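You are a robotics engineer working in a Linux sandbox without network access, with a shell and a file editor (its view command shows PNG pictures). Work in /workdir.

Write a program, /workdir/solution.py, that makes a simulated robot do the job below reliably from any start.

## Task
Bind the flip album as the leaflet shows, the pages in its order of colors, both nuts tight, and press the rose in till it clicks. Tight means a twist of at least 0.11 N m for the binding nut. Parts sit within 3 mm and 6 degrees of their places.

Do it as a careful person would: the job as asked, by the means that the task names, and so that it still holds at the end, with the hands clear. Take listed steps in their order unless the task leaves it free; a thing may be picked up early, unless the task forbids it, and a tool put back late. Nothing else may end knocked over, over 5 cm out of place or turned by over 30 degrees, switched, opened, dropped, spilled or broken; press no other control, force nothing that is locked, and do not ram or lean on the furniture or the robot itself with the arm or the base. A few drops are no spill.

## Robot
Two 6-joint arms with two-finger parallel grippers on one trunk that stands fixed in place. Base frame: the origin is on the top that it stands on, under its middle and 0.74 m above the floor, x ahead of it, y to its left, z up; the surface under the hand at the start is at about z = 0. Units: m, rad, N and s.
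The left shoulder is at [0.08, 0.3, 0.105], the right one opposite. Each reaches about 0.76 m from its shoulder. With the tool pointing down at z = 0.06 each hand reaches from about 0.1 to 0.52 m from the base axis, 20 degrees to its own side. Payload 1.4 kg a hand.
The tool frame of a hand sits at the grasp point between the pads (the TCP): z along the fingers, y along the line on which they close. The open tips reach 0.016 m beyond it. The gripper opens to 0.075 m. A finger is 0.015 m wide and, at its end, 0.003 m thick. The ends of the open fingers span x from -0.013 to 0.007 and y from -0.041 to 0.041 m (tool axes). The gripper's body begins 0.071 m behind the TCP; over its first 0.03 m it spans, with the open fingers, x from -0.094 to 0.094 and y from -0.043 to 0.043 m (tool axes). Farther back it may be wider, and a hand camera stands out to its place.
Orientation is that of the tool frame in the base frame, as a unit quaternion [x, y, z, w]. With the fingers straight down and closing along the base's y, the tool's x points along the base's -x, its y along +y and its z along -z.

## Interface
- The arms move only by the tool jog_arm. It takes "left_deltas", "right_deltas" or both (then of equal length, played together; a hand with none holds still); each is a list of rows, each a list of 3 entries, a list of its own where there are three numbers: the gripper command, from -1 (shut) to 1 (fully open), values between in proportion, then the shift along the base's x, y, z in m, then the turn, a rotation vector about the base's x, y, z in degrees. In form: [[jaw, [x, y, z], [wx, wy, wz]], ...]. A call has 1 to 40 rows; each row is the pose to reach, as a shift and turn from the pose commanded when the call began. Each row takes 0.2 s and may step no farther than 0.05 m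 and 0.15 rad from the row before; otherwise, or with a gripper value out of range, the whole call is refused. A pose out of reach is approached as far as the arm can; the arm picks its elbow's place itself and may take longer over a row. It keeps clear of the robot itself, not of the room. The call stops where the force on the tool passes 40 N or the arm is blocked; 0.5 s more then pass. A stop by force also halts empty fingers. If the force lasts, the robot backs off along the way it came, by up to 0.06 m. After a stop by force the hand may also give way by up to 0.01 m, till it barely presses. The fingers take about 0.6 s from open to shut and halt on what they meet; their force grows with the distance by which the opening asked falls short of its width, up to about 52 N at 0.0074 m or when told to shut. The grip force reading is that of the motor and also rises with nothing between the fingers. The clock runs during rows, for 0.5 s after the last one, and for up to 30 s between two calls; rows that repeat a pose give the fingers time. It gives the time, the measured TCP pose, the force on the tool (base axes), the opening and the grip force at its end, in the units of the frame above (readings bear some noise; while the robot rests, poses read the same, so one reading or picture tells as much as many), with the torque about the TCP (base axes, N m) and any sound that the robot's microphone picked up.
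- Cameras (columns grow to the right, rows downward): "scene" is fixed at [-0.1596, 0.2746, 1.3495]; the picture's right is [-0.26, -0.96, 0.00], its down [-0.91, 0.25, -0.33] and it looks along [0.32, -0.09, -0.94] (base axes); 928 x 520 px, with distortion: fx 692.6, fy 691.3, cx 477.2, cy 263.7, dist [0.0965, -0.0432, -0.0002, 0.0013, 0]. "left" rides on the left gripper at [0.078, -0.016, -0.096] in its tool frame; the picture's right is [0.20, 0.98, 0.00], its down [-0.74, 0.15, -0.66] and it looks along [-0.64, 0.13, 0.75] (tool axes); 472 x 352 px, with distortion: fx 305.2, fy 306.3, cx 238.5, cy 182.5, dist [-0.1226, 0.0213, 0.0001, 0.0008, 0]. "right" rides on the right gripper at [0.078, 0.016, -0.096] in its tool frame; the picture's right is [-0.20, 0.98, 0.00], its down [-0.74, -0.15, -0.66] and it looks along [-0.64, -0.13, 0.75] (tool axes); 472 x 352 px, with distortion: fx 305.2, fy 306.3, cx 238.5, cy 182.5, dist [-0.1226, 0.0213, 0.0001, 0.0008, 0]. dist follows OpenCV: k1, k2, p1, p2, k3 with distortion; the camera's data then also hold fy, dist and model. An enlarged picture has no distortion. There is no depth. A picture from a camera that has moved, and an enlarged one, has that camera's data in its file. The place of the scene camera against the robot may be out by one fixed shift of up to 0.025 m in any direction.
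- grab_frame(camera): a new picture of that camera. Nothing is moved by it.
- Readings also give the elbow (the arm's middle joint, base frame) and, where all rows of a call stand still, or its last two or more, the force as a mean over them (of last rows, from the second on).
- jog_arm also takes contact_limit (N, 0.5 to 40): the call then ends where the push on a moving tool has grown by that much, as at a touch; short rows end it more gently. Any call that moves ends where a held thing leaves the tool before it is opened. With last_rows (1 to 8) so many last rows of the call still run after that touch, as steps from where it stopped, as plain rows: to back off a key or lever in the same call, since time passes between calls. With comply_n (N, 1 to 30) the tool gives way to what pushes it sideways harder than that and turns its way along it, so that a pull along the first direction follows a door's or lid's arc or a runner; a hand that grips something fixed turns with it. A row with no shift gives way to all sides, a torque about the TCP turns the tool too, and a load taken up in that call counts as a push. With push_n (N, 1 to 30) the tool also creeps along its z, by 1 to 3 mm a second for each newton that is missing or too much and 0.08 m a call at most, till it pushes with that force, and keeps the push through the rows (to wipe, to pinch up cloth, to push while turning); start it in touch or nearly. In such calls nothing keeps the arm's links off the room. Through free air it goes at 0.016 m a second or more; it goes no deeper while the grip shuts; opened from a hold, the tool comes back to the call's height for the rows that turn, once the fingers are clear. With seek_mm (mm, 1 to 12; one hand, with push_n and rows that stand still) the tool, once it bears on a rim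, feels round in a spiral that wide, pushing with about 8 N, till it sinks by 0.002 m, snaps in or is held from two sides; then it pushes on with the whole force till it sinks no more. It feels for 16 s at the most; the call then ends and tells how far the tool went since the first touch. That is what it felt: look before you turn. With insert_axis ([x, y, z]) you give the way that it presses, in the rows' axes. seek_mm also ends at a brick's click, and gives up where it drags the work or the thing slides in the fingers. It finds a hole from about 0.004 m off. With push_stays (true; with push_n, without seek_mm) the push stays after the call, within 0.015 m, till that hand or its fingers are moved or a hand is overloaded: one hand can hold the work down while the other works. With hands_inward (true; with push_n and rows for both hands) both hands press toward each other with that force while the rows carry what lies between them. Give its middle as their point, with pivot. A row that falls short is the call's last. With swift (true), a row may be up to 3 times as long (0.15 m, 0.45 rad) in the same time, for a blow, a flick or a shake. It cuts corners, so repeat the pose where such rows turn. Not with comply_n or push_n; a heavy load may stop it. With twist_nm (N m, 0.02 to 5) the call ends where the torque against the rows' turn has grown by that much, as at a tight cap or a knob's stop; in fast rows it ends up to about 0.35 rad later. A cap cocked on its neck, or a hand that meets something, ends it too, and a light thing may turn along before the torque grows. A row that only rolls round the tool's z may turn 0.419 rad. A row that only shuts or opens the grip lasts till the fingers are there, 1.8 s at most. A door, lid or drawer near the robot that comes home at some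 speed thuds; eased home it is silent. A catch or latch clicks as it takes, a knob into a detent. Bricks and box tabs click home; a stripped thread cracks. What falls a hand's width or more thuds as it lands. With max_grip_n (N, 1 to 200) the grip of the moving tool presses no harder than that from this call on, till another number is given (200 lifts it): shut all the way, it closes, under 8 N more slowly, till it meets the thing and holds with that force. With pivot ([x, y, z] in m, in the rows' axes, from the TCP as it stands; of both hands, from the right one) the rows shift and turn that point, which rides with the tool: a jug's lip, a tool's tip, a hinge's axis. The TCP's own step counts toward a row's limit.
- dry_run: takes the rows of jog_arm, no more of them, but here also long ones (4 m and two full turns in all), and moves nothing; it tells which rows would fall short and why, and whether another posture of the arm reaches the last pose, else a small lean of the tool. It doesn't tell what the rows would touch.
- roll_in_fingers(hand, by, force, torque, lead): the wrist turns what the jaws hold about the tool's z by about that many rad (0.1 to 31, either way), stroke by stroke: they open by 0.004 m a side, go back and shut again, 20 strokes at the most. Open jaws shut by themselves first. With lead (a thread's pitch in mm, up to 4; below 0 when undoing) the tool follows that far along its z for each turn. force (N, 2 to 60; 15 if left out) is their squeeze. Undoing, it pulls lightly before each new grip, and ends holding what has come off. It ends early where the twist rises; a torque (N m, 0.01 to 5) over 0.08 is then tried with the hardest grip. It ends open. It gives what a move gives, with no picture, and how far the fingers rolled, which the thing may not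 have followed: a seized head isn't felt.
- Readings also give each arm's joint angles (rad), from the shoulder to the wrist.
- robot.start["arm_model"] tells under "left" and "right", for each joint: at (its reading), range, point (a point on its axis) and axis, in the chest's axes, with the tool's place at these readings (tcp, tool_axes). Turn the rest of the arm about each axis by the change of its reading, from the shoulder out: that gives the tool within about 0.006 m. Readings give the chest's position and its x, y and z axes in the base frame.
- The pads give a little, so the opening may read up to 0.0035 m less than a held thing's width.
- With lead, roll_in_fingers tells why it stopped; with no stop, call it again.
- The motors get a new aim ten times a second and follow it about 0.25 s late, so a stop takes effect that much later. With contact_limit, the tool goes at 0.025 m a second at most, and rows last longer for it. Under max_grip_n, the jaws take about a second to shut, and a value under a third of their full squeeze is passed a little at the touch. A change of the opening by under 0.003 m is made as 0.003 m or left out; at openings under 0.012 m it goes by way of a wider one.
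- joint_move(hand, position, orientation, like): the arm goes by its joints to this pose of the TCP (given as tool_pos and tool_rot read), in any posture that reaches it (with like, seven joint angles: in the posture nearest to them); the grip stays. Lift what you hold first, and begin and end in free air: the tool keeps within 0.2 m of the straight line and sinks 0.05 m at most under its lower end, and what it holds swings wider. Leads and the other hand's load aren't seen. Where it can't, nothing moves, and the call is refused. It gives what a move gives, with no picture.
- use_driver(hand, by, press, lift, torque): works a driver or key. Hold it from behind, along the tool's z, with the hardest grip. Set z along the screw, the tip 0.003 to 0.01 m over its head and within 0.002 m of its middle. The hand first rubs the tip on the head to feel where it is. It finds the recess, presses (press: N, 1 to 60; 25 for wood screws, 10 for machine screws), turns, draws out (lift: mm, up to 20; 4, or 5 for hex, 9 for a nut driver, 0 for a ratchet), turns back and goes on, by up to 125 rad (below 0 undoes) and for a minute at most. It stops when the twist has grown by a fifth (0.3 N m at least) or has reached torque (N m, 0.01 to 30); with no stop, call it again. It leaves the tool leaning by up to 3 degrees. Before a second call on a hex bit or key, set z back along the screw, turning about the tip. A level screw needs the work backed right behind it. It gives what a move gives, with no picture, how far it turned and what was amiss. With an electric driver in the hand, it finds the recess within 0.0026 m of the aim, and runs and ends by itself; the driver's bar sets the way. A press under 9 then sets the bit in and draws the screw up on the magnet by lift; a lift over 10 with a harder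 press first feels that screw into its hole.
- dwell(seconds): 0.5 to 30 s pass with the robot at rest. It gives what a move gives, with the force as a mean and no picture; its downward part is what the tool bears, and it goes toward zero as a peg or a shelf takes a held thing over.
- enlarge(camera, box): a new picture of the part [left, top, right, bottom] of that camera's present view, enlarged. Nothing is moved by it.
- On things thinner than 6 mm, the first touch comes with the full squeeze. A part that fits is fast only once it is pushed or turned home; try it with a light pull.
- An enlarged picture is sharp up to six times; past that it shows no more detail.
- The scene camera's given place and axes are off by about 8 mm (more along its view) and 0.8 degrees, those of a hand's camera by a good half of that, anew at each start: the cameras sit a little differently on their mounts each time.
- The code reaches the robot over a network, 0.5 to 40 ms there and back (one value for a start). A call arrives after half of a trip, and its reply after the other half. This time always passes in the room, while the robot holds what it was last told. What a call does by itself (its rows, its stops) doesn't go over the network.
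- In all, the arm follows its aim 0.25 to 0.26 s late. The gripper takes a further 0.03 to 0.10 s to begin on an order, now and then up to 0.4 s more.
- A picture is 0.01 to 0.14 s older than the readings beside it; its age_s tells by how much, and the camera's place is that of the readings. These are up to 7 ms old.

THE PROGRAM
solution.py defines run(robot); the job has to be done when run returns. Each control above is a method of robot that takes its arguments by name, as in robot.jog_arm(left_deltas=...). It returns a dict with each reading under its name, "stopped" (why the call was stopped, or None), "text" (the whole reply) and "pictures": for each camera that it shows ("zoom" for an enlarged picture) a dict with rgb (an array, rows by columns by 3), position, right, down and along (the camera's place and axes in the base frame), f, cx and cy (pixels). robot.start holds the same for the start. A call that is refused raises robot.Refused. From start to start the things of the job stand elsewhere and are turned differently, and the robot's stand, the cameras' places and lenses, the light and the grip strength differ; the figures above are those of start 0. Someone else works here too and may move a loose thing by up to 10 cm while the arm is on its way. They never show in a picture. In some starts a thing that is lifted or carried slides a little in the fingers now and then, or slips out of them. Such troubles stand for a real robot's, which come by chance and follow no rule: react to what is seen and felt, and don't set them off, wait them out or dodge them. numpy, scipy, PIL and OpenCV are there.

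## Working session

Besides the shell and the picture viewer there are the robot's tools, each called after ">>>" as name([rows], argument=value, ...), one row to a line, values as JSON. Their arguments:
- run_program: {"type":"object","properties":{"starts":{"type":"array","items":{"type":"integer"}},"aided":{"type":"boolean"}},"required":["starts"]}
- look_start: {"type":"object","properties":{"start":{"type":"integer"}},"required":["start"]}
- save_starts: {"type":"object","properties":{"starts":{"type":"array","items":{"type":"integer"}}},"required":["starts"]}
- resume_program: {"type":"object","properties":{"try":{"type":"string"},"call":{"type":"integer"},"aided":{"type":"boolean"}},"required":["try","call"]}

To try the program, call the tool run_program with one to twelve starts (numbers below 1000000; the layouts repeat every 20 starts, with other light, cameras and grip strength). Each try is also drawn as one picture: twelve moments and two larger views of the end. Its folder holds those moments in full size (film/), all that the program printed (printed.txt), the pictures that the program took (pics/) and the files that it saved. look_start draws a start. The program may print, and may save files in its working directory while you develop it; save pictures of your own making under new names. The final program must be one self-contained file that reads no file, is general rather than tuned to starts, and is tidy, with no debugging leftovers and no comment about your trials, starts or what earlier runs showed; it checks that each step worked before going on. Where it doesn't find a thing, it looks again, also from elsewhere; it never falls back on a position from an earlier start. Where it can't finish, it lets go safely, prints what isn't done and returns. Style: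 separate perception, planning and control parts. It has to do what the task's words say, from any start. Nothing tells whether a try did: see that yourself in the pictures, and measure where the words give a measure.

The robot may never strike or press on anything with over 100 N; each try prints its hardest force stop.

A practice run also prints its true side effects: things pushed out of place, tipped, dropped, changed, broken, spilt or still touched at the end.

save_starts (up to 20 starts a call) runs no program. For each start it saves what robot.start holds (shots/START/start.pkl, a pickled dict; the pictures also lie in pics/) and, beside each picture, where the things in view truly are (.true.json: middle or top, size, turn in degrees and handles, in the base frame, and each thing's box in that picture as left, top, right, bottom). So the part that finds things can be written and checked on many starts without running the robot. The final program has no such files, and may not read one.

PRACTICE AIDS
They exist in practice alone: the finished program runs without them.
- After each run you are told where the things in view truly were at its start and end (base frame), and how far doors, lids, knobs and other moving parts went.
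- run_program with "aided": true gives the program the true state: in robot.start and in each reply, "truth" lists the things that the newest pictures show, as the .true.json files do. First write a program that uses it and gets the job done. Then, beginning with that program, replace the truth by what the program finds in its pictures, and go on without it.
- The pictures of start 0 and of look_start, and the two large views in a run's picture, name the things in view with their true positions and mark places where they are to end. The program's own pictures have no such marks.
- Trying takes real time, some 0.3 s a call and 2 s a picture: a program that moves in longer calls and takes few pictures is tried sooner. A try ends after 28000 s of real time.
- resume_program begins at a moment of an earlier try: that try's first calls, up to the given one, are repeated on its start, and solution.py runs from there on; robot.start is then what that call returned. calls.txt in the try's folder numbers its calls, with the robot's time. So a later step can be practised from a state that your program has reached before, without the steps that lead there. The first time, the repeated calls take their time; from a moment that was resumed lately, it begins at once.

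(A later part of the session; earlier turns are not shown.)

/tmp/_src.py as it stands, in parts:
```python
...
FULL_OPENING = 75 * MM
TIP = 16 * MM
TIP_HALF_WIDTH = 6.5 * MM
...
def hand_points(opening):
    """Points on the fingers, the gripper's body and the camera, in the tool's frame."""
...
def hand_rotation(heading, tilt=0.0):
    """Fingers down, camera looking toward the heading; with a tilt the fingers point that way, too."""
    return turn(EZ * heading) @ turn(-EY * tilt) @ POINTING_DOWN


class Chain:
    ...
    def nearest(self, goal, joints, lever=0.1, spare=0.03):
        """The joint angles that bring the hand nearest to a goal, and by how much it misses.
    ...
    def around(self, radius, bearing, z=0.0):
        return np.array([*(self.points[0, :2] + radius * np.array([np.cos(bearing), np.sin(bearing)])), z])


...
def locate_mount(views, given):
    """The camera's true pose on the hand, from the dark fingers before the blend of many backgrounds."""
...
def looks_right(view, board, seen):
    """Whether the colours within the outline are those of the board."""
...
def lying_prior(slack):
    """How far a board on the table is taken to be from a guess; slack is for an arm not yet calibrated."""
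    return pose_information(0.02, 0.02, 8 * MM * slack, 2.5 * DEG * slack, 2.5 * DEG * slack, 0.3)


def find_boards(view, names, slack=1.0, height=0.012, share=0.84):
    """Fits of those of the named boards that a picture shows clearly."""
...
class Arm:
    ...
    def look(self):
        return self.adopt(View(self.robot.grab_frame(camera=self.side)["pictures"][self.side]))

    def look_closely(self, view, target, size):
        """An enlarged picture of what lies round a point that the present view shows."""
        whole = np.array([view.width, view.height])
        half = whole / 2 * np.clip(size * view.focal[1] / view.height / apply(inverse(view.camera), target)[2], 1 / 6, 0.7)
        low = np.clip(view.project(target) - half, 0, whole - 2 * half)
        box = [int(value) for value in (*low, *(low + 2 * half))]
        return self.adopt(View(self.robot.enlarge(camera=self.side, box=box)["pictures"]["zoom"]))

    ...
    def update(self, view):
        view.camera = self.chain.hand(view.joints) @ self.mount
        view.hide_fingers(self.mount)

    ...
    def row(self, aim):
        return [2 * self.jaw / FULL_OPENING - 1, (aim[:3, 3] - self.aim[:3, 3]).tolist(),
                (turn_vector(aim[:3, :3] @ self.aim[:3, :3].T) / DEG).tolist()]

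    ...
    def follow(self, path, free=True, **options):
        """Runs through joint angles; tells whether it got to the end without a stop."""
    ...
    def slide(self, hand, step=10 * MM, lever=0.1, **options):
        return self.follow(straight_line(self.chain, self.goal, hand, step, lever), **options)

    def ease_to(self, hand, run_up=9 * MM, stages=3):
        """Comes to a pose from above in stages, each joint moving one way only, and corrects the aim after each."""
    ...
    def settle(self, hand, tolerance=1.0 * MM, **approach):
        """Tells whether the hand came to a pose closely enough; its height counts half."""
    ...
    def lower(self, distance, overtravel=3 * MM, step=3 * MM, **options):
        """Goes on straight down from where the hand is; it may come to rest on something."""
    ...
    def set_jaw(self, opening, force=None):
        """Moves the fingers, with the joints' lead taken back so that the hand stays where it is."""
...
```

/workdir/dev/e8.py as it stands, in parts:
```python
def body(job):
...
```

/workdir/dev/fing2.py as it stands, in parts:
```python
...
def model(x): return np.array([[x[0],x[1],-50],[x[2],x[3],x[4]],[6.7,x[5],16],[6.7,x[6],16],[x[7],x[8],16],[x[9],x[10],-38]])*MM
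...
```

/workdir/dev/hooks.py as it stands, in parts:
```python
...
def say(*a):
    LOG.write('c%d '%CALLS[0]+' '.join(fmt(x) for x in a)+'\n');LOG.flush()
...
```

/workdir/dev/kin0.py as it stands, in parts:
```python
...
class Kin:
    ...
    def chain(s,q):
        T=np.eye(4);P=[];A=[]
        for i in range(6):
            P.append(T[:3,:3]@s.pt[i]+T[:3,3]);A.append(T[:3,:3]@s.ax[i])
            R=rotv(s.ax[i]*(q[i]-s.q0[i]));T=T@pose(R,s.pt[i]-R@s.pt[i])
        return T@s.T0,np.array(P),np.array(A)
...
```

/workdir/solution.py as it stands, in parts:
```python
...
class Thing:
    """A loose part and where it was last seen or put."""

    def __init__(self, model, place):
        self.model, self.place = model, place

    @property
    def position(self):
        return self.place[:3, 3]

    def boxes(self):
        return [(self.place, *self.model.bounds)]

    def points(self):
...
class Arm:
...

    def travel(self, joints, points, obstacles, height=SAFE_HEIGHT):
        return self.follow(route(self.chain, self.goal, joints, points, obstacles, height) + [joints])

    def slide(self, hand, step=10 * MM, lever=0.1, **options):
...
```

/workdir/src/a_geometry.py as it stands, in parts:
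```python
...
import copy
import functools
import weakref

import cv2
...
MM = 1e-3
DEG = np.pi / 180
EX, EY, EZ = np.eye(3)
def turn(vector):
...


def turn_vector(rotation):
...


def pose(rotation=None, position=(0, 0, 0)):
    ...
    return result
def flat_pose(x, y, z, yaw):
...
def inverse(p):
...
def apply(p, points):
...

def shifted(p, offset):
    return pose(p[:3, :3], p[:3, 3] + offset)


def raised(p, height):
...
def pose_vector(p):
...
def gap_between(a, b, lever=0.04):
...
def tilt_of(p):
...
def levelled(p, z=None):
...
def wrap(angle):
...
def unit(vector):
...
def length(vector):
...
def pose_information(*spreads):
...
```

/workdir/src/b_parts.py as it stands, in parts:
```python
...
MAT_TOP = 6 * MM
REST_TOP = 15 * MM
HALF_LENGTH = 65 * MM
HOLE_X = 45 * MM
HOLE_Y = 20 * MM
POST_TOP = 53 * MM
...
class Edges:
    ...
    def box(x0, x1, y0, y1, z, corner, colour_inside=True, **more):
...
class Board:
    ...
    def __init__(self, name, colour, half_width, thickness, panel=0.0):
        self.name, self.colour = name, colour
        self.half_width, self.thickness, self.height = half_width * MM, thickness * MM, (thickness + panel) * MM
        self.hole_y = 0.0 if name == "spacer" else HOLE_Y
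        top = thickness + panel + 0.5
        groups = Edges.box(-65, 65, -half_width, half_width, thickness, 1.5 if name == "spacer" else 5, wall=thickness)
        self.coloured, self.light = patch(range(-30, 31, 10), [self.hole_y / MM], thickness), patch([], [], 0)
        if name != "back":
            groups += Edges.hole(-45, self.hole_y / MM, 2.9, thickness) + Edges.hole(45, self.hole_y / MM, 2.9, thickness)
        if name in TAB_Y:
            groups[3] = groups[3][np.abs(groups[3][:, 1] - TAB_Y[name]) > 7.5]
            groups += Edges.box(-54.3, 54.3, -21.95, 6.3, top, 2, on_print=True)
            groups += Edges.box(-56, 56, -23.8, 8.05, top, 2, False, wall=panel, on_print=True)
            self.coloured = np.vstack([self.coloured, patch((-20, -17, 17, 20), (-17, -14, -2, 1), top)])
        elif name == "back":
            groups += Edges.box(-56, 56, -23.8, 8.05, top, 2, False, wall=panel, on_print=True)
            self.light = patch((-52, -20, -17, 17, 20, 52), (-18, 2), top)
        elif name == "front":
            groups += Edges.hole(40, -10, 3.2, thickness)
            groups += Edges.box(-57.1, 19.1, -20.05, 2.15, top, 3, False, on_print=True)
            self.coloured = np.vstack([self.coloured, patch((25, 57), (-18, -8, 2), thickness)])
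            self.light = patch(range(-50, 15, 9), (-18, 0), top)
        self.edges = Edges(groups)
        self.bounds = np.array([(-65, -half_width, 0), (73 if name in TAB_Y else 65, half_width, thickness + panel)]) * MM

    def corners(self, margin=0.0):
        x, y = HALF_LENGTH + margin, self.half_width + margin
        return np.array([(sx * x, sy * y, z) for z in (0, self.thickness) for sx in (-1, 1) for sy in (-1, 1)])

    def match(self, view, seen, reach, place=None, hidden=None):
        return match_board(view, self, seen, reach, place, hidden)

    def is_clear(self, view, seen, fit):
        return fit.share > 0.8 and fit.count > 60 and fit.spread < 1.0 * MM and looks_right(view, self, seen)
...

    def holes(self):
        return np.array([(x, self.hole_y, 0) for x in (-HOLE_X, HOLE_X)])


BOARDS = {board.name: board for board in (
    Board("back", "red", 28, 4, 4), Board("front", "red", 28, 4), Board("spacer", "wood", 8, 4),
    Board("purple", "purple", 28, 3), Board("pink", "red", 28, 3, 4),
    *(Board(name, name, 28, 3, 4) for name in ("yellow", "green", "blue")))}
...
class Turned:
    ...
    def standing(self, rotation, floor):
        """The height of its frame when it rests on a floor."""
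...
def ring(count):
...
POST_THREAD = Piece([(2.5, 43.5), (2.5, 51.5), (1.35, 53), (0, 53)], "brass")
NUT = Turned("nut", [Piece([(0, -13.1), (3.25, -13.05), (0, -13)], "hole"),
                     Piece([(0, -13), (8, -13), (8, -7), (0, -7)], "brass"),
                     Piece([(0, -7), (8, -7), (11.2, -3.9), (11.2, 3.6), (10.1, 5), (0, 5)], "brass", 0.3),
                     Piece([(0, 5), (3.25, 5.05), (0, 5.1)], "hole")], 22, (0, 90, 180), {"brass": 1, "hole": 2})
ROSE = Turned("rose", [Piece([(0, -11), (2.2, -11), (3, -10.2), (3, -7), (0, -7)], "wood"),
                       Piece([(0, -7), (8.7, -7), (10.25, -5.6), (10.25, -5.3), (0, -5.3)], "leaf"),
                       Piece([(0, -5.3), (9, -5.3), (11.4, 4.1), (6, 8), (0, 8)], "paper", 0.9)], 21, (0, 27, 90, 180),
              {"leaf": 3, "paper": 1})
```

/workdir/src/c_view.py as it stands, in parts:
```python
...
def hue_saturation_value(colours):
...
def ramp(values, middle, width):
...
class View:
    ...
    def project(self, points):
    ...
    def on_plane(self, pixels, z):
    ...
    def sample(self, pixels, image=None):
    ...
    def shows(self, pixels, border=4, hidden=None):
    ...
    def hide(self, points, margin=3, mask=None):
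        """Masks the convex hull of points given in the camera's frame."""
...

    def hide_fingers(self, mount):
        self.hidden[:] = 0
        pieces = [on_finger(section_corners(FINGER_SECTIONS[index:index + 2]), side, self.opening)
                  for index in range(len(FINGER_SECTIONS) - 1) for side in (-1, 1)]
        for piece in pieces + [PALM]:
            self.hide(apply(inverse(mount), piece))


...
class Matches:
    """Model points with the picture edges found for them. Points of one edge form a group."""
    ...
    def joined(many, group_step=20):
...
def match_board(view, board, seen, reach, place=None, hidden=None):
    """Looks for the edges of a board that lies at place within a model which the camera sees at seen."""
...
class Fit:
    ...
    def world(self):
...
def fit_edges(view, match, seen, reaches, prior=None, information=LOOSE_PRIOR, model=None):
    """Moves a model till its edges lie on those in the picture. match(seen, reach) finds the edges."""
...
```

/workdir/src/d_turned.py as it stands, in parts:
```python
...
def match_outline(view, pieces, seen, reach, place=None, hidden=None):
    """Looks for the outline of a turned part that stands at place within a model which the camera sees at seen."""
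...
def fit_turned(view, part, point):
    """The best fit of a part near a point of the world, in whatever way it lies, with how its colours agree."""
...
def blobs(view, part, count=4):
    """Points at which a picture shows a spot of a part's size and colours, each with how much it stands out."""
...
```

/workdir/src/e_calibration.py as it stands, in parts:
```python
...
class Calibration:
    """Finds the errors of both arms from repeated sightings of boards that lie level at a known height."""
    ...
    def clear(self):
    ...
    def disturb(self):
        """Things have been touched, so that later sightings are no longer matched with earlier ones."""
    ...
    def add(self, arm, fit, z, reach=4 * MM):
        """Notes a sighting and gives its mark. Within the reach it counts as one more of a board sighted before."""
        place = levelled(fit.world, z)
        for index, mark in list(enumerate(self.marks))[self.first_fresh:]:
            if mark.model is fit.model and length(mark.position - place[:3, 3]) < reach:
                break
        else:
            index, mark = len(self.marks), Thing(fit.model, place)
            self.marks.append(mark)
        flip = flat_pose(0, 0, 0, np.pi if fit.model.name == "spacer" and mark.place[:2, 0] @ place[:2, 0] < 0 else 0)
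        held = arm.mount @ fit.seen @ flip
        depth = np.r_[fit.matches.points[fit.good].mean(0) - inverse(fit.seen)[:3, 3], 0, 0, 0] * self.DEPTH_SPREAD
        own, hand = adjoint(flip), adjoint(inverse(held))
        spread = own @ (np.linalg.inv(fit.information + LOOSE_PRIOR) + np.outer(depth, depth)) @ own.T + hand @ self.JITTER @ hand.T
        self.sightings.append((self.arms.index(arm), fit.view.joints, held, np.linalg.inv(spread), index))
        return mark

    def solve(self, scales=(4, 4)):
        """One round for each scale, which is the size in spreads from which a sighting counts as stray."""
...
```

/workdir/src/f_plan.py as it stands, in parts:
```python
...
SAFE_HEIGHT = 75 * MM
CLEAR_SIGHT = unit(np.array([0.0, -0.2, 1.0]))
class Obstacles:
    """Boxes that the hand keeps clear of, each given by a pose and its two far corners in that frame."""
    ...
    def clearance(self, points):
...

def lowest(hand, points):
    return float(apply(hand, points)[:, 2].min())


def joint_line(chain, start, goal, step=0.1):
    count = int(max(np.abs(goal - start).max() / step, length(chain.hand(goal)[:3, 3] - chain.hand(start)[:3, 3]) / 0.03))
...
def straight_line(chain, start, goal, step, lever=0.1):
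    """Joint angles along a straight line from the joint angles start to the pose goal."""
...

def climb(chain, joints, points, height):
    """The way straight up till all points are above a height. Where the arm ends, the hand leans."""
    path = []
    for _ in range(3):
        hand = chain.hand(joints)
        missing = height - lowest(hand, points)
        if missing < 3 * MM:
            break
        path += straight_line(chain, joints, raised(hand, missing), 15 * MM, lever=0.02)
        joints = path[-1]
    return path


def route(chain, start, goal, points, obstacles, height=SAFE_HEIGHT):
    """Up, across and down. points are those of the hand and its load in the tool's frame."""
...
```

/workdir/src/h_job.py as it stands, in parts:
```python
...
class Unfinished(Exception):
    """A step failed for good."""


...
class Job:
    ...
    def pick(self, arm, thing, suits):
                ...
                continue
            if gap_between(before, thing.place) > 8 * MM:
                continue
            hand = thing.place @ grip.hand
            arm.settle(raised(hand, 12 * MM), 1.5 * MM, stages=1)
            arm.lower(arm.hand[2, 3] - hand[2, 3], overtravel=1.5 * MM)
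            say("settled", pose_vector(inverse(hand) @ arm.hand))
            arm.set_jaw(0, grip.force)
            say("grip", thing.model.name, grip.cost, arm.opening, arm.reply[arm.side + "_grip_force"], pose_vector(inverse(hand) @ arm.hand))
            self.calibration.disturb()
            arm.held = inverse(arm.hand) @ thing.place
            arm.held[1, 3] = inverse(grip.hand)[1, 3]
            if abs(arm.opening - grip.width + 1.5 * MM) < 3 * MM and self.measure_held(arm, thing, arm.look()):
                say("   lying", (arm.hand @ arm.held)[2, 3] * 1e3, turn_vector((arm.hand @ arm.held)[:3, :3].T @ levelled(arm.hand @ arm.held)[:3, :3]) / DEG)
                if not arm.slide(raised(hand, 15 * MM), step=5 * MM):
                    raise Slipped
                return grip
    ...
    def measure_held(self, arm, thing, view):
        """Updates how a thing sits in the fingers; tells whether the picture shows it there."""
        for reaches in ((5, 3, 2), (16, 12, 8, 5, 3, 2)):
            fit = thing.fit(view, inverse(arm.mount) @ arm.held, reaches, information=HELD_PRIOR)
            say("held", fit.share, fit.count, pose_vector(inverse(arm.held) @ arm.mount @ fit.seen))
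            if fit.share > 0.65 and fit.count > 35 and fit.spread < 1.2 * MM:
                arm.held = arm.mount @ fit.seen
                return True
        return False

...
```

```bash
cd /workdir && python3 - <<'E'
p='src/b_parts.py';s=open(p).read()
a=s.index('    def match(self, view, seen, reach, place=None, hidden=None):\n        return match_board');b=s.index('    def holes(self):')
s=s[:a]+s[b:]
s=s.replace('''
    def match(self, view, seen, reach, place=None, hidden=None):
        return match_outline(view, self.pieces, seen, reach, place, hidden)
''','')
s=s.replace("        self.hole_y = 0.0 if name","        self.width = 2 * self.half_width\n        self.hole_y = 0.0 if name")
s=s.replace('''
    def corners(self, margin=0.0):''','''        low, high = self.bounds
        self.points = np.array([(x, y, z) for x in np.linspace(low[0], high[0], 7) for y in (low[1], 0, high[1]) for z in (0, high[2])])

    def corners(self, margin=0.0):''')
s=s.replace('"paper", 0.9)], 21,','"paper", 0.9)], 22,')
open(p,'w').write(s)

p='src/c_view.py';s=open(p).read()
s=s.replace('''    def hide_fingers(self, mount):''','''    def clutter(self, points):
        """For each point: 0 where the picture shows bare table or mat behind it, 1 where it shows something coloured."""
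        pixels = self.project(points)
        _, saturation, value = hue_saturation_value(self.sample(pixels[:, None])[:, 0])
        return np.where(self.shows(pixels), ramp(saturation, 0.38, 0.1) * ramp(saturation * value, 0.07, 0.04), 0.4)

    def is_bare(self, points):
        """Whether the picture shows one plain surface at all these points."""
        pixels = self.project(points)
        brightness = self.sample(pixels[:, None])[:, 0].mean(1)
        return self.shows(pixels).all() and self.clutter(points).max() < 0.5 and brightness.max() < 1.7 * brightness.min()

    def hide_fingers(self, mount):''')
open(p,'w').write(s)

p='src/d_turned.py';s=open(p).read()
s=s.rstrip('\n')+'''


def turned_candidates(view, part):
    """Places at which a wide picture may show a turned part, each with a score that is near 2 for a clear one."""
    fits = [(contrast, fit_turned(view, part, point)) for contrast, point in blobs(view, part) if contrast > 0.4]
    return [(contrast + fit.agreement + fit.share / 2 - 20 * max(abs(fit.world[2, 3] - 0.025) - 0.025, 0),
             view.on_plane(view.project(fit.world[:3, 3]), np.clip(fit.world[2, 3], 0.012, 0.06))[0]) for contrast, fit in fits]


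'''
open(p,'w').write(s)
E
cat > src/e_world.py <<'E'
# ------------------------------------------------------------------------------------------- world model

class Thing:
    """A loose part and where it was last seen or put."""

    def __init__(self, model, place):
        self.model, self.place = model, place

    @property
    def name(self):
        return self.model.name

    @property
    def position(self):
        return self.place[:3, 3]

    @property
    def bottom(self):
        return lowest(self.place, self.model.points)

    def boxes(self):
        return [(self.place, *self.model.bounds)]

    def match(self, view, seen, reach, hidden=None):
        raise NotImplementedError

    def fit(self, view, seen, reaches, hidden=None, **prior):
        return fit_edges(view, lambda at, reach: self.match(view, at, reach, hidden), seen, reaches, model=self.model, **prior)


class Flat(Thing):
    """A cover, page or spacer."""

    def match(self, view, seen, reach, hidden=None):
        return match_board(view, self.model, seen, reach, hidden=hidden)

    def is_clear(self, fit):
        return fit.share > 0.72 and fit.count > 60 and fit.spread < 1.0 * MM and looks_right(fit.view, self.model, fit.seen)

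    def fit_near(self, view, place):
        """The best fit within about a centimetre of a place."""
        fits = []
        for offset in np.vstack([np.zeros(2), ring(6) * 6 * MM, ring(8) * 12 * MM]):
            guess = inverse(view.camera) @ place @ pose(None, (*offset, 0))
            fits.append(self.fit(view, guess, (8, 5, 3, 2), information=lying_prior(1)))
            if fits[-1].share > 0.9 and self.is_clear(fits[-1]):
                break
        return max(fits, key=lambda fit: fit.share + self.is_clear(fit))

    def find(self, view):
        """Fits of parts of this kind anywhere in a picture."""
        for height, slack, share in ((0.012, 3, 0.84), (0.04, 3, 0.84), (0.02, 6, 0.74)):
            fits = find_boards(view, [self.name], slack, height, share)
            if fits:
                break
        return fits


class Round(Thing):
    """A nut or the rose."""

    def match(self, view, seen, reach, hidden=None):
        return match_outline(view, self.model.pieces, seen, reach, hidden=hidden)

    def is_clear(self, fit):
        return fit.share > 0.68 and fit.count > 32 and fit.agreement > 0.42 and -8 * MM < lowest(fit.world, self.model.points) < 0.07

    def resting(self, fit, levels):
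        """The fit's pose, moved along the line of sight onto the level that it is seen to rest on."""
        place = fit.world
        if tilt_of(place) < 7 * DEG:
            place = pose(None, place[:3, 3])
        drop = min((lowest(place, self.model.points) - level for level in levels), key=abs)
        sight = place[:3, 3] - fit.view.camera[:3, 3]
        return shifted(place, -sight * drop / sight[2]) if abs(drop) < 3.2 * MM else place


class Album(Flat):
    """The back cover with the layers that are on its posts and what is fixed on top."""

    def __init__(self, place, layers=None):
        super().__init__(BOARDS["back"], place)
        self.layers = layers or [(self.model, np.eye(4))]
        self.fittings = []

    @property
    def top(self):
        return sum(board.thickness for board, _ in self.layers)

    @staticmethod
    def seat(board, z):
        return flat_pose(0, HOLE_Y - board.hole_y, z, 0)

    def with_layer(self, board):
        return Album(self.place, self.layers + [(board, self.seat(board, self.top))])

    def boxes(self):
        low, high = self.model.bounds
        panel = self.layers[-1][0].height - self.layers[-1][0].thickness
        posts = [(self.place, (x - 5 * MM, HOLE_Y - 3 * MM, 0), (x + 5 * MM, HOLE_Y + 3 * MM, POST_TOP)) for x in (-HOLE_X, HOLE_X)]
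        fittings = [(self.place @ place, *(part.bounds * (0.9, 0.9, 1))) for part, place in self.fittings]
        return [(self.place, low, (high[0], high[1], self.top + panel))] + posts + fittings

    def match(self, view, seen, reach, hidden=None):
        """By the tips of the posts and by the uppermost page or cover."""
        hidden = (view.hidden if hidden is None else hidden).copy()
        for part, place in self.fittings:
            view.hide(apply(seen @ place, part.points), 3, hidden)
        matches = [match_outline(view, [POST_THREAD], seen, reach, pose(None, hole), hidden) for hole in self.model.holes()]
        board, place = self.layers[-1]
        if board.name == "spacer":
            view.hide(apply(seen @ place, board.corners(1 * MM)), 2, hidden)
            board, place = self.layers[-2]
        return Matches.joined(matches + [match_board(view, board, seen, reach, place, hidden)])

    def is_clear(self, fit):
        return fit.share > 0.72 and fit.count > 90 and fit.spread < 1.0 * MM

    def find(self, view):
        guesses = [fit.seen @ flat_pose(0, 0, 0, yaw) @ inverse(place) for board, place in self.layers[-2:]
                   for fit in find_boards(view, [board.name], 2, MAT_TOP + place[2, 3], 0.6)
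                   for yaw in ((0, np.pi) if board.name == "spacer" else (0,))]
        fits = [self.fit(view, guess, (5, 3, 2), information=lying_prior(1)) for guess in guesses]
        return [fit for fit in fits if self.is_clear(fit)]


def fixed_boxes():
    """The robot's own pole and arm bases, and the wall at its right."""
    spans = [((-0.05, -0.045, 0), (0.045, 0.045, 0.6)), ((-1, -1, 0), (1, -0.42, 1))]
    for y in (-0.3, 0.3):
        spans += [((0.03, y - 0.03, 0), (0.09, y + 0.03, 0.12)), ((0.02, y - 0.1, 0), (0.1, y + 0.1, 0.008))]
    return [(np.eye(4), low, high) for low, high in spans]


def rest_boxes(board, place):
    """The two rails on which a board lies."""
    reach = board.half_width + 15 * MM
    return [(place, (x - 5 * MM, -reach, -9 * MM), (x + 5 * MM, reach, -0.5 * MM)) for x in (-30 * MM, 30 * MM)]


def leaflet_box(spacer):
    """The leaflet stands behind the spacers and leans back."""
    away = spacer @ flat_pose(0, 0, 0, 0 if spacer[0, 0] > 0 else np.pi)
    foot = levelled(away, 0) @ pose(turn(EY * 25 * DEG), (HALF_LENGTH + 22 * MM, 0, 0))
    return foot, (0, -0.23, 0), (0.05, 0.23, 0.3)


class World:
    def __init__(self):
        self.things, self.fixed = [], fixed_boxes()

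    def named(self, name):
        return [thing for thing in self.things if thing.name == name]

    def obstacles(self, *left_out):
        return Obstacles(self.fixed + [box for thing in self.things if thing not in left_out for box in thing.boxes()])

    def is_taken(self, thing, point):
        """Whether another part of the same kind is known to be at a point."""
        twins = [other.position for other in self.named(thing.name) if other is not thing]
        for album in self.named("back"):
            twins += [apply(album.place, place[:3, 3]) for model, place in album.layers[1:] + album.fittings if model is thing.model]
        return any(length((point - twin) * (1, 1, 0.3)) < 14 * MM for twin in twins)


E
python3 - <<'E'
p='/workdir/src/e_calibration.py';s=open(p).read()
s=s.replace("Thing(fit.model, place)","Flat(fit.model, place)")
open(p,'w').write(s)
p='/workdir/src/a_geometry.py';s=open(p).read()
s=s.replace('''def shifted(p, offset):''','''def lowest(p, points):
    return float(apply(p, points)[:, 2].min())


def shifted(p, offset):''')
open(p,'w').write(s)
p='/workdir/src/f_plan.py';s=open(p).read()
s=s.replace('''def lowest(hand, points):
    return float(apply(hand, points)[:, 2].min())


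''','')
a=s.index('def climb(');
s=s[:a]+'''def climb(chain, joints, points, height, outward=0.0):
    """The way up till all points are above a height. Where the arm ends, the hand leans."""
    path = []
    for _ in range(3):
        hand = chain.hand(joints)
        missing = height - lowest(hand, points)
        if missing < 3 * MM:
            break
        way = EZ + turn(EZ * chain.bearing(hand[:3, 3])) @ EX * outward
        path += straight_line(chain, joints, shifted(hand, way * missing), 15 * MM, lever=0.02)
        joints = path[-1]
    return path


def routes(chain, start, goal, points, obstacles, height=SAFE_HEIGHT):
    """Ways up, across and down, the best first. points are those of the hand and its load in the tool's frame."""
    def room(path):
        hands = [chain.hand(joints) for joints in path]
        return min(min(lowest(hand, points) - height + 20 * MM, obstacles.clearance(apply(hand, points))) for hand in hands)

    def way_out(joints, extra, wide):
        hand = chain.hand(joints)
        close = wide and chain.radius(hand[:3, 3]) < 0.2
        path = [joints] + climb(chain, joints, points, height + extra, 0.7 * close)
        if close:
            hand = chain.hand(path[-1])
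            path += straight_line(chain, path[-1], pose(hand[:3, :3], chain.around(0.22, chain.bearing(hand[:3, 3]), hand[2, 3])), 20 * MM)
        return path

    tight = []
    for wide, extra in itertools.product((False, True), (0, 20 * MM, 45 * MM)):
        up, down = way_out(start, extra, wide), way_out(goal, extra, wide)
        middle = (up[-1] + down[-1]) / 2
        over = chain.nearest(pose(chain.hand(middle)[:3, :3], chain.around(0.27, -middle[0], 0.13)), middle, 0.02)[0]
        for across in (joint_line(chain, up[-1], down[-1]),
                       joint_line(chain, up[-1], over) + joint_line(chain, over, down[-1])):
            path, free = up[1:] + across + down[-2::-1], room(across)
            if free > 10 * MM:
                yield path
            else:
                tight.append((free, path))
    for _, path in sorted(tight, key=lambda entry: -entry[0]):
        yield path


def viewpoints(chain, mount, target, distance, roll, obstacles):
    """Joint angles at which the camera sees a target clear of the fingers, the best first."""
    bearing, points = chain.bearing(target), hand_points(FULL_OPENING)
    sight = apply(mount, CLEAR_SIGHT * distance)
    options = [(abs(tilt) + abs(swing) / 2, tilt, swing) for tilt in range(-40, 50, 8) for swing in range(-100, 101, 25)]
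    for _, tilt, swing in sorted(options):
        rotation = hand_rotation(bearing, tilt * DEG) @ turn(-EZ * (roll + swing * DEG))
        hand = pose(rotation, target - rotation @ sight)
        if lowest(hand, points) > SAFE_HEIGHT and obstacles.clearance(apply(hand, points)) > 15 * MM:
            joints = chain.solve(hand, spare=0.06)
            if joints is not None:
                yield joints


class Grip:
    """A way to hold a part: the hand's pose in the part's frame, the jaw's opening before, and the squeeze."""

    def __init__(self, hand, opening, force, cost, room=2.5 * MM):
        self.hand, self.opening, self.force, self.cost, self.room = hand, opening, force, cost, room

    @property
    def pitch(self):
        """The angle between the fingers and the part's own downward direction."""
        return float(np.arccos(np.clip(-self.hand[2, 2], -1, 1)))


def tips_at(rotation, x, y, z):
    """The hand's pose with the middle of its tips over x, y and their lowest corner at z."""
    middle = rotation @ (EZ * TIP)
    return pose(rotation, np.array([x, y, z + TIP_HALF_WIDTH * abs(rotation[2, 0])]) - middle)


def floor_under(thing):
    return MAT_TOP if thing.bottom > MAT_TOP / 2 else 0.0


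def board_grips(thing):
    """Grips across a board's long edges. On a rest the tips reach below it; on the table they touch that."""
    board, grips = thing.model, []
    for (margin, room, penalty), along in itertools.product(((15, 2.5, 0), (8, 1.0, 40), (6, -2.5, 120)), (0, -14, 14, -28, 28)):
        opening = board.width + margin * MM
        for tilt, heading in itertools.product((0, 8, 14, 20, 26, 32, -8, -16, -28), (0, np.pi)):
            hand = tips_at(hand_rotation(heading, tilt * DEG), along * MM, 0, -3.2 * MM)
            lack = max(floor_under(thing) - 1 * MM - lowest(thing.place @ hand, hand_points(opening)), 0)
            if lack < board.thickness + 2 * MM:
                grips.append(Grip(raised(hand, lack), opening, 12, abs(tilt - 3) + 1.5 * abs(along) + penalty, room * MM))
    return grips


def turned_grips(thing, chain, view):
    """Grips across a round part's waist. They cost less the more they run along its axis and the freer they land."""
    part, axis, grips = thing.model, thing.place[:3, 2], []
    lean, bearing = np.arctan2(axis[1], axis[0]), chain.bearing(thing.position)
    headings = (lean, lean + np.pi) if abs(axis[2]) < np.cos(10 * DEG) else bearing + np.arange(-120, 121, 15) * DEG
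    for heading, tilt, (margin, penalty) in itertools.product(headings, range(-40, 41, 5), ((14, 0), (8, 10))):
        rotation, opening = hand_rotation(heading, tilt * DEG), part.width + margin * MM
        hand, points = pose(rotation, thing.position - rotation[:, 2] * (TIP - 6.5 * MM)), hand_points(opening)
        lack = max(thing.bottom + 3 * MM - lowest(hand, points), 0)
        if lack < 4 * MM:
            hand = shifted(hand, -rotation[:, 2] * lack / abs(rotation[2, 2]))
            grip = Grip(inverse(thing.place) @ hand, opening, 14, penalty + abs(wrap(heading - bearing)) * 2, 1.5 * MM)
            grip.cost += grip.pitch / DEG
            if view is not None:
                low = apply(hand, points)
                low = low[(low[:, 2] < thing.bottom + 18 * MM) & ~view.covers(apply(thing.place, part.points), low)]
                grip.cost += 4 * view.clutter(low).sum() if len(low) else 0
            grips.append(grip)
    return grips


def backed_off(hand, distance):
    """A pose on the way in to another: between straight above it and straight behind it."""
    return shifted(hand, unit(EZ - hand[:3, 2]) * distance)


def can_work_at(chain, hand, opening, obstacles, lift=15 * MM, room=2.5 * MM):
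    """Joint angles for a pose from which the hand can also rise straight, or None."""
    if obstacles.clearance(apply(hand, hand_points(opening))) < room:
        return None
    joints = chain.solve(hand, spare=0.05)
    if joints is None or chain.nearest(raised(hand, lift), joints, spare=0.04)[1] > 0.3 * MM:
        return None
    return joints


def spots_for(thing, chains, obstacles, keep_off):
    """Level poses on the table which all these arms reach and which are clear of known things, the nearest first."""
    footprint = thing.model.points * (1, 1, 0) + EZ * 10 * MM
    spots = []
    for x, y in itertools.product(np.arange(0.08, 0.42, 0.02), np.arange(-0.14, 0.62, 0.02)):
        point = np.array([x, y, 0])
        if all(0.2 < chain.radius(point) < 0.39 for chain in chains) and length((point - keep_off)[:2]) > 0.11:
            for yaw in (0, 45, 90, 135) if isinstance(thing, Flat) else (0,):
                spot = flat_pose(x, y, 0, yaw * DEG)
                room = min(obstacles.clearance(apply(spot, footprint)), 40 * MM)
                if room > 18 * MM:
                    spots.append((length(point - thing.position) - 5 * room, spot))
    return [spot for _, spot in sorted(spots, key=lambda entry: entry[0])]


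def ways_to_set_down(thing, grip, spot):
    """Poses of a held thing on a spot, the most upright first."""
    if isinstance(thing, Flat):
        return [spot, spot @ flat_pose(0, 0, 0, np.pi)]
    rotations = [hand_rotation(heading * DEG, tilt * DEG) @ grip.hand[:3, :3].T for tilt in range(-40, 41, 5) for heading in range(0, 360, 30)]
    rotations = [rotation for rotation in rotations if tilt_of(rotation) < max(tilt_of(thing.place) + 3 * DEG, 8 * DEG)]
    return [pose(rotation, (*spot[:2, 3], thing.model.standing(rotation, spot[2, 3]))) for rotation in sorted(rotations, key=tilt_of)]


'''
open(p,'w').write(s)
p='/workdir/src/a_geometry.py';s=open(p).read()
s=s.replace("import functools\n","import functools\nimport itertools\n")
open(p,'w').write(s)
p='/workdir/src/c_view.py';s=open(p).read()
s=s.replace('''    def clutter(self, points):''','''    def covers(self, body, points):
        """Which of the points lie in the picture within the outline of a body, given by points of its own."""
        hull = cv2.convexHull(self.project(body).astype(np.float32))
        return np.array([cv2.pointPolygonTest(hull, tuple(pixel), True) > -2 for pixel in self.project(points)])

    def clutter(self, points):''')
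open(p,'w').write(s)
p='/workdir/src/g_control.py';s=open(p).read()
s=s.replace('''    def travel(self, joints, points, obstacles, height=SAFE_HEIGHT):
        return self.follow(route(self.chain, self.goal, joints, points, obstacles, height) + [joints])
''','''    def try_out(self, path):
        rows = [self.row(self.chain.plain.hand(joints)) for joints in path[::-1][::len(path) // 40 + 1][::-1]]
        try:
            return self.robot.dry_run(**{self.side + "_deltas": rows})["text"]
        except self.robot.Refused:
            return ""

    def may_stand_at(self, joints):
        """Whether the robot finds a posture clear of its own body. It is asked only where that is near."""
        position = self.chain.hand(joints)[:3, 3]
        if self.chain.radius(position) > 0.21 and length(position[:2]) > 0.19:
            return True
        return "no clear posture" not in self.try_out([joints])

    def travel(self, joints, points, obstacles, height=SAFE_HEIGHT):
        """Takes the best way that the robot's own body leaves free; tells whether it arrived."""
        for path in routes(self.chain, self.goal, joints, points, obstacles, height):
            if "fall short" not in self.try_out(path):
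                return self.follow(path + [joints])
        return False

    def holds(self, width):
        return abs(self.opening - width + 1.2 * MM) < 3 * MM
''')
open(p,'w').write(s)
E
cat > src/h_look.py <<'E'
# ------------------------------------------------------------------------------------------------ looking

PAGE_ORDER = ("pink", "yellow", "green", "blue", "purple")
LAYERS = [name for page in PAGE_ORDER for name in ("spacer", page)] + ["front"]
# Where each arm looks first, and where it looks for what is still missing: radius, bearing and roll in degrees.
SURVEY = {"left": [(0.40, -15, 0), (0.50, -42, 0), (0.40, -58, 0), (0.34, -55, -70), (0.25, -48, 0), (0.17, -45, 0),
                   (0.25, -10, 0), (0.30, 5, 70), (0.40, 25, 0), (0.18, 50, 0), (0.38, 55, 0)],
          "right": [(0.44, -2, 0), (0.42, 18, 0), (0.45, 42, 0), (0.36, 58, 50), (0.36, 48, -60), (0.24, 45, 0),
                    (0.20, 100, 0), (0.22, 5, 0)]}
OUTSKIRTS = {"left": [(0.11, 40, 0), (0.11, -30, 0), (0.20, -95, 0), (0.28, 30, -60), (0.22, 95, 0), (0.38, 85, 0),
                      (0.52, 55, 0), (0.52, 30, 0), (0.52, 5, 0)],
             "right": [(0.11, 0, 0), (0.11, 65, 0), (0.28, 75, 0), (0.33, 25, 60), (0.33, -8, 0), (0.54, 0, 0), (0.54, 18, 0)]}
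CLOSE_UP = 75 * MM


class Unfinished(Exception):
    """A step failed for good."""


class Lookout:
    """Finds things with the hands' cameras and keeps the world model and the calibration up to date."""

    def __init__(self, arms, world):
        self.arms, self.world = arms, world
        self.calibration = Calibration(arms)

    def park(self, arm):
        if not arm.parked:
            arm.jaw = FULL_OPENING
            arm.parked = arm.travel(arm.chain.rest, hand_points(FULL_OPENING), self.world.obstacles())

    def make_room_for(self, arm):
        for other in self.arms:
            if other is not arm:
                self.park(other)

    def look_at(self, arm, target, distance=0.27, roll=0.0):
        """A picture of a point, or None where the arm cannot see it."""
        obstacles = self.world.obstacles()
        for joints in itertools.islice(viewpoints(arm.chain, arm.mount, target, distance, roll, obstacles), 25):
            self.make_room_for(arm)
            arm.jaw = FULL_OPENING
            if arm.may_stand_at(joints) and arm.travel(joints, hand_points(FULL_OPENING), obstacles):
                return arm.look()
        return None

    def look_with_either(self, target, roll=0.0):
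        for arm in sorted(self.arms, key=lambda arm: arm.chain.radius(target) + 0.15 * arm.parked):
            view = self.look_at(arm, target, 0.25 + max(target[2] - 0.03, 0), roll)
            if view is not None:
                return arm, view
        return None, None

    def sweep(self, arm, targets):
        for radius, bearing, roll in targets[arm.side]:
            view = self.look_at(arm, arm.chain.around(radius, bearing * DEG, 0.01), roll=roll * DEG)
            if view is not None:
                yield view

    def views_for(self, hints):
        """Takes pictures of likely places, then of the first one's surroundings, then of the whole table."""
        targets = [(hint, 0) for hint in hints]
        if hints:
            targets += [(hints[0], 60), (hints[0], -60)] + [(hints[0] + np.r_[0.09 * out, 0], 0) for out in ring(6)]
        for target, roll in targets:
            arm, view = self.look_with_either(target, roll * DEG)
            if view is not None:
                yield arm, view
        for targets in (OUTSKIRTS, SURVEY):
            for arm in sorted(self.arms, key=lambda arm: arm.chain.radius(hints[0]) if hints else 0):
                for view in self.sweep(arm, targets):
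                    yield arm, view

    def sight(self, arm, thing, view):
        """Updates a thing's place from a picture; tells whether that shows it about where it was."""
        if isinstance(thing, Round):
            return self.sight_closely(arm, thing, view, thing.position)
        fit = thing.fit_near(view, thing.place)
        say("sight", thing.name, fit.share, fit.count, pose_vector(inverse(thing.place) @ fit.world), fit.world[2, 3] * 1e3, tilt_of(fit.world) / DEG)
        if not thing.is_clear(fit):
            return False
        thing.place = fit.world
        for level in (MAT_TOP, REST_TOP):
            if abs(thing.position[2] - level) < 2 * MM and tilt_of(thing.place) < 1.3 * DEG:
                mark = self.calibration.add(arm, fit, level)
                self.calibration.solve((4,))
                thing.place = mark.place
        return True

    def sight_closely(self, arm, thing, view, point):
        if not view.shows(view.project(point)):
            return False
        fit = fit_turned(arm.look_closely(view, point, CLOSE_UP), thing.model, point)
        say("close", thing.name, fit.share, fit.count, fit.agreement, fit.world[:3, 3], tilt_of(fit.world) / DEG, lowest(fit.world, thing.model.points) * 1e3)
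        if not thing.is_clear(fit) or self.world.is_taken(thing, fit.world[:3, 3]):
            return False
        thing.place = thing.resting(fit, (0, MAT_TOP, REST_TOP + 4 * MM))
        return True

    def candidates(self, thing, views):
        """Likely places of a round part in these pictures, the likeliest first."""
        fixtures, points = Obstacles([box for box in self.world.fixed if box[2][2] > 0.1]), []
        for score, point in sorted((entry for view in views for entry in turned_candidates(view, thing.model)), key=lambda entry: -entry[0]):
            if (score > 1.0 and fixtures.clearance(point[None]) > 5 * MM and not self.world.is_taken(thing, point)
                    and all(length((point - other)[:2]) > 20 * MM for other in points)):
                points.append(point)
        return points

    def spot(self, arm, thing, view):
        """Looks for a thing anywhere in a picture."""
        if isinstance(thing, Round):
            return any(self.sight_closely(arm, thing, view, point) for point in self.candidates(thing, [view])[:2])
        places = [fit.world for fit in thing.find(view) if not self.world.is_taken(thing, fit.world[:3, 3])]
        if places:
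            thing.place = min(places, key=lambda place: length(place[:3, 3] - thing.position))
            say("spotted", thing.name, thing.position, turn_vector(thing.place[:3, :3]) / DEG)
        return bool(places)

    def locate(self, thing, hints=None):
        hints = [np.array([*thing.position[:2], 0.015])] if hints is None else hints
        if not any(self.spot(arm, thing, view) for arm, view in self.views_for(hints)):
            raise Unfinished(f"cannot find the {thing.name}")

    def calibrate(self):
        """Looks over the table with both arms and calibrates them by the boards; gives the pictures and the boards."""
        views = {}
        for arm in self.arms:
            views[arm] = list(self.sweep(arm, SURVEY))
            arm.mount = inverse(locate_mount(views[arm], arm.given_mount).seen)
            for view in views[arm]:
                arm.update(view)
                for fit in find_boards(view, PAGE_ORDER + ("front",), slack=3):
                    if fit.extent > 0.55:
                        self.calibration.add(arm, fit, REST_TOP, reach=0.1)
        self.calibration.solve((300, 100, 30, 10, 5))
        self.calibration.clear()
        fits = [(arm, fit) for arm in views for view in views[arm] for fit in find_boards(view, BOARDS)]
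        for arm, fit in fits:
            if fit.model.name != "back":
                self.calibration.add(arm, fit, REST_TOP, reach=15 * MM)
        self.calibration.solve((10, 4, 4))
        return [view for arm in views for view in views[arm]], [fit for _, fit in fits]

    def survey(self):
        """Finds all parts of the album."""
        views, fits = self.calibrate()
        for name in ["back"] + LAYERS:
            thing = Album(np.eye(4)) if name == "back" else Flat(BOARDS[name], np.eye(4))
            own = [fit for fit in fits if fit.model.name == name and not self.world.is_taken(thing, fit.world[:3, 3])]
            if own:
                thing.place = min(own, key=lambda fit: fit.spread).world
            else:
                self.locate(thing, [twin.position for twin in self.world.named(name)])
            self.world.things.append(thing)
            if abs(thing.position[2] - REST_TOP) < 4 * MM:
                self.world.fixed += rest_boxes(thing.model, levelled(thing.place, REST_TOP))
        self.world.fixed.append(leaflet_box(sorted(self.world.named("spacer"), key=lambda thing: thing.position[1])[2].place))
        for part in (NUT, NUT, ROSE):
            thing = Round(part, np.eye(4))
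            self.locate(thing, self.candidates(thing, views)[:3])
            self.world.things.append(thing)


E
cat > src/i_handle.py <<'E'
# ----------------------------------------------------------------------------------------------- handling

HELD_PRIOR = pose_information(4 * MM, 0.7 * MM, 3 * MM, 2 * DEG, 8 * DEG, 1.5 * DEG)
JUST_GRIPPED_PRIOR = pose_information(3 * MM, 0.7 * MM, 0.6 * MM, 2 * DEG, 4 * DEG, 1.5 * DEG)
CARRY_HEIGHT = 55 * MM


class Setback(Exception):
    """A part has slipped, or what it was meant for is not as expected."""


class Handler:
    """Picks things up, carries them and puts them down."""

    def __init__(self, lookout, keep_off):
        self.lookout, self.world, self.keep_off = lookout, lookout.world, keep_off
        self.left = lookout.arms[0]

    def reaches(self, arm, hand, opening, *left_out, **limits):
        joints = can_work_at(arm.chain, hand, opening, self.world.obstacles(*left_out), **limits)
        return joints is not None and arm.may_stand_at(joints)

    def choose_grip(self, arm, thing, suits, view=None, skip=0):
        """The cheapest grip that the arm can take and that suits what comes next, or None."""
        if arm.chain.radius(thing.position) > 0.66:
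            return None
        grips = board_grips(thing) if isinstance(thing, Flat) else turned_grips(thing, arm.chain, view)
        good = (grip for grip in sorted(grips, key=lambda grip: grip.cost)
                if self.reaches(arm, thing.place @ grip.hand, grip.opening, thing, room=grip.room) and suits(grip))
        first = list(itertools.islice(good, skip + 1))
        return first[-1] if first else None

    def approach(self, arm, thing, grip):
        """Goes above a thing and looks at it; gives the picture if it lies as thought, else finds it anew."""
        hand, before = thing.place @ grip.hand, thing.place
        above = arm.chain.nearest(backed_off(hand, 70 * MM if isinstance(thing, Album) else 45 * MM), arm.chain.solve(hand), lever=0.02)[0]
        self.lookout.make_room_for(arm)
        arm.jaw = max(grip.opening, 50 * MM) if isinstance(thing, Round) else grip.opening
        if not arm.travel(above, hand_points(arm.jaw), self.world.obstacles()):
            return None
        view = arm.look()
        if not (self.lookout.sight(arm, thing, view) or self.lookout.spot(arm, thing, view)):
            self.lookout.locate(thing)
            return None
        turned = length(before[:3, 2] - thing.place[:3, 2]) / 3 if isinstance(thing, Round) else gap_between(before, thing.place) * 12
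        return view if length(before[:3, 3] - thing.position) < 8 * MM and turned < 0.1 else None

    def pick(self, arm, thing, suits):
        """Takes a thing with a grip that suits what comes next and lifts it a little; None where there is none."""
        for attempt in range(7):
            grip = self.choose_grip(arm, thing, suits, skip=attempt // 2)
            if grip is None:
                return None
            view = self.approach(arm, thing, grip)
            grip = view and self.choose_grip(arm, thing, suits, view, skip=attempt // 2)
            if not grip:
                continue
            hand, arm.jaw = thing.place @ grip.hand, grip.opening
            if length(turn_vector(hand[:3, :3] @ arm.hand[:3, :3].T)) > 12 * DEG and not self.approach(arm, thing, grip):
                continue
            if self.grasp(arm, thing, grip, shifted(hand, thing.position - (hand @ inverse(grip.hand))[:3, 3])):
                return grip
            self.let_go(arm, grip.opening)
        raise Unfinished(f"could not pick up the {thing.name}")

    def grasp(self, arm, thing, grip, hand):
        arm.jaw = grip.opening
        arm.settle(raised(hand, 20 * MM if isinstance(thing, Round) else 12 * MM), 1.5 * MM, stages=1)
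        arm.lower(arm.hand[2, 3] - hand[2, 3], overtravel=1.5 * MM)
        arm.set_jaw(0, grip.force)
        say("grip", thing.name, grip.cost, arm.opening, arm.reply[arm.side + "_grip_force"], pose_vector(inverse(hand) @ arm.hand))
        self.lookout.calibration.disturb()
        arm.held = inverse(arm.hand) @ thing.place
        arm.held[1, 3] = inverse(grip.hand)[1, 3]
        if isinstance(thing, Round):
            axis = unit(arm.held[:3, 2] * (1, 0, 1))
            arm.held[:3, :3] = np.c_[np.cross(EY, axis), EY, axis]
        prior = JUST_GRIPPED_PRIOR if isinstance(thing, Round) else HELD_PRIOR
        if not (arm.holds(thing.model.width) and self.measure_held(arm, thing, arm.look(), prior)):
            return False
        arm.slide(raised(hand, 15 * MM), step=5 * MM)
        return True

    def let_go(self, arm, opening, rise=25 * MM):
        arm.set_jaw(opening)
        arm.held = None
        arm.slide(raised(arm.hand, rise / 2), step=6 * MM, lever=0.03)
        arm.slide(backed_off(arm.hand, rise / 2), lever=0.03)

    def carry(self, arm, thing, place, height=CARRY_HEIGHT):
        joints = arm.chain.solve(place @ inverse(arm.held))
        points = np.vstack([hand_points(thing.model.width), apply(arm.held, thing.model.points)])
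        if not (arm.holds(thing.model.width) and joints is not None and arm.travel(joints, points, self.world.obstacles(thing), height)):
            raise Setback

    def measure_held(self, arm, thing, view, prior=HELD_PRIOR):
        """Updates how a thing sits in the fingers; tells whether the picture shows it there."""
        if isinstance(thing, Round):
            view = arm.look_closely(view, (arm.hand @ arm.held)[:3, 3], CLOSE_UP)
        fits = []
        for reaches in ((5, 3, 2), (16, 12, 8, 5, 3, 2)):
            fits.append(thing.fit(view, inverse(arm.mount) @ arm.held, reaches, information=prior))
            say("held", fits[-1].share, fits[-1].count, pose_vector(inverse(arm.held) @ arm.mount @ fits[-1].seen))
            if fits[-1].share > 0.7:
                break
        fit = max(fits, key=lambda fit: fit.share)
        if fit.share < 0.5 or fit.count < 18:
            return False
        arm.held = arm.mount @ fit.seen
        return True

    def check_held(self, arm, thing):
        view = arm.look()
        if not (arm.holds(thing.model.width) and self.measure_held(arm, thing, view)):
            raise Setback
        return view

    def put(self, arm, thing, place, grip):
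        """Sets a held thing down. Where the floor is higher than thought, the arm's give takes that up."""
        self.carry(arm, thing, raised(place, 20 * MM), height=45 * MM)
        self.measure_held(arm, thing, arm.look())
        arm.ease_to(raised(place, 10 * MM) @ inverse(arm.held), stages=1)
        floor = lowest(place, thing.model.points)
        arm.lower(min(lowest(arm.hand @ arm.held, thing.model.points) - floor,
                      lowest(arm.hand, hand_points(grip.opening)) - min(floor, MAT_TOP) + 1 * MM), overtravel=1 * MM)
        thing.place = place
        self.let_go(arm, grip.opening)

    def attempt(self, arm, thing, suits, deliver):
        """Picks a thing up and delivers it; tells whether there was a grip for that.

        After a setback the thing goes back where it came from, or is looked for if it has left the hand.
        """
        grip = self.pick(arm, thing, suits)
        if grip is None:
            return False
        origin = thing.place
        for step in (lambda: deliver(grip), lambda: self.put(arm, thing, origin, grip)):
            try:
                step()
                return True
            except Setback:
                say("SETBACK", thing.name, arm.opening, (arm.hand @ arm.held)[:3, 3])
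                arm.set_jaw(0)
                if not arm.holds(thing.model.width):
                    break
                arm.slide(raised(arm.hand, max(CARRY_HEIGHT + 15 * MM - lowest(arm.hand @ arm.held, thing.model.points), 0)), 5 * MM)
        thing.place, thing.lost = arm.hand @ arm.held, True
        self.let_go(arm, grip.opening, 10 * MM)
        return True

    def free_spot(self, arm, thing):
        """A place on the table that this arm and the left one reach and that is seen to be bare."""
        spots = spots_for(thing, [arm.chain, self.left.chain], self.world.obstacles(thing), self.keep_off)
        low, high = thing.model.bounds[:, :2] + np.array([[-12], [12]]) * MM
        footprint = np.array([(x, y, 3 * MM) for x in np.arange(low[0], high[0], 5 * MM) for y in np.arange(low[1], high[1], 5 * MM)])
        for _ in range(5):
            view = self.lookout.look_at(arm, spots[0][:3, 3]) if spots else None
            for spot in spots if view else []:
                if view.is_bare(apply(spot, footprint)):
                    return spot
            spots = [spot for spot in spots if length(spot[:3, 3] - spots[0][:3, 3]) > 50 * MM]
        raise Unfinished(f"no room to set the {thing.name} down")

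    def rearrange(self, thing):
        """Moves a thing to where the left arm gets at it well, and turns it as far upright as one move can."""
        options = [(self.choose_grip(arm, thing, lambda grip: True), arm) for arm in self.lookout.arms]
        for _, arm in sorted((option for option in options if option[0]), key=lambda option: option[0].cost):
            spot = self.free_spot(arm, thing)

            def way(grip):
                return next((place for place in ways_to_set_down(thing, grip, spot)
                             if self.reaches(arm, place @ grip.hand, grip.opening, thing, lift=25 * MM, room=5 * MM)), None)

            def deliver(grip):
                place = way(grip)
                say("rearrange", thing.name, arm.side, place[:3, 3], grip.pitch / DEG, tilt_of(place) / DEG)
                self.put(arm, thing, place, grip)
                thing.lost = True

            if self.attempt(arm, thing, lambda grip: way(grip) is not None, deliver):
                return
        raise Unfinished(f"no way to take hold of the {thing.name}")

    def bring(self, thing, suits, deliver, is_done):
        """Has the left arm deliver a thing, as often as it takes till it is seen to be in its place."""
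        for _ in range(10):
            if thing.lost:
                self.lookout.locate(thing)
                thing.lost = False
            if not self.attempt(self.left, thing, suits, deliver):
                self.rearrange(thing)
            elif is_done():
                return
        raise Unfinished(f"the {thing.name} does not get to its place")


E
python3 - <<'E'
p='/workdir/src/e_world.py';s=open(p).read()
s=s.replace('''    """A loose part and where it was last seen or put."""

    def __init__(self, model, place):
        self.model, self.place = model, place
''','''    """A loose part and where it was last seen or put. It is lost when that place is no more than a hint."""

    def __init__(self, model, place):
        self.model, self.place, self.lost = model, place, False
''')
open(p,'w').write(s)
E
mkdir -p old && mv src/h_job.py old/h_job.py
```

```text
(no output)
```

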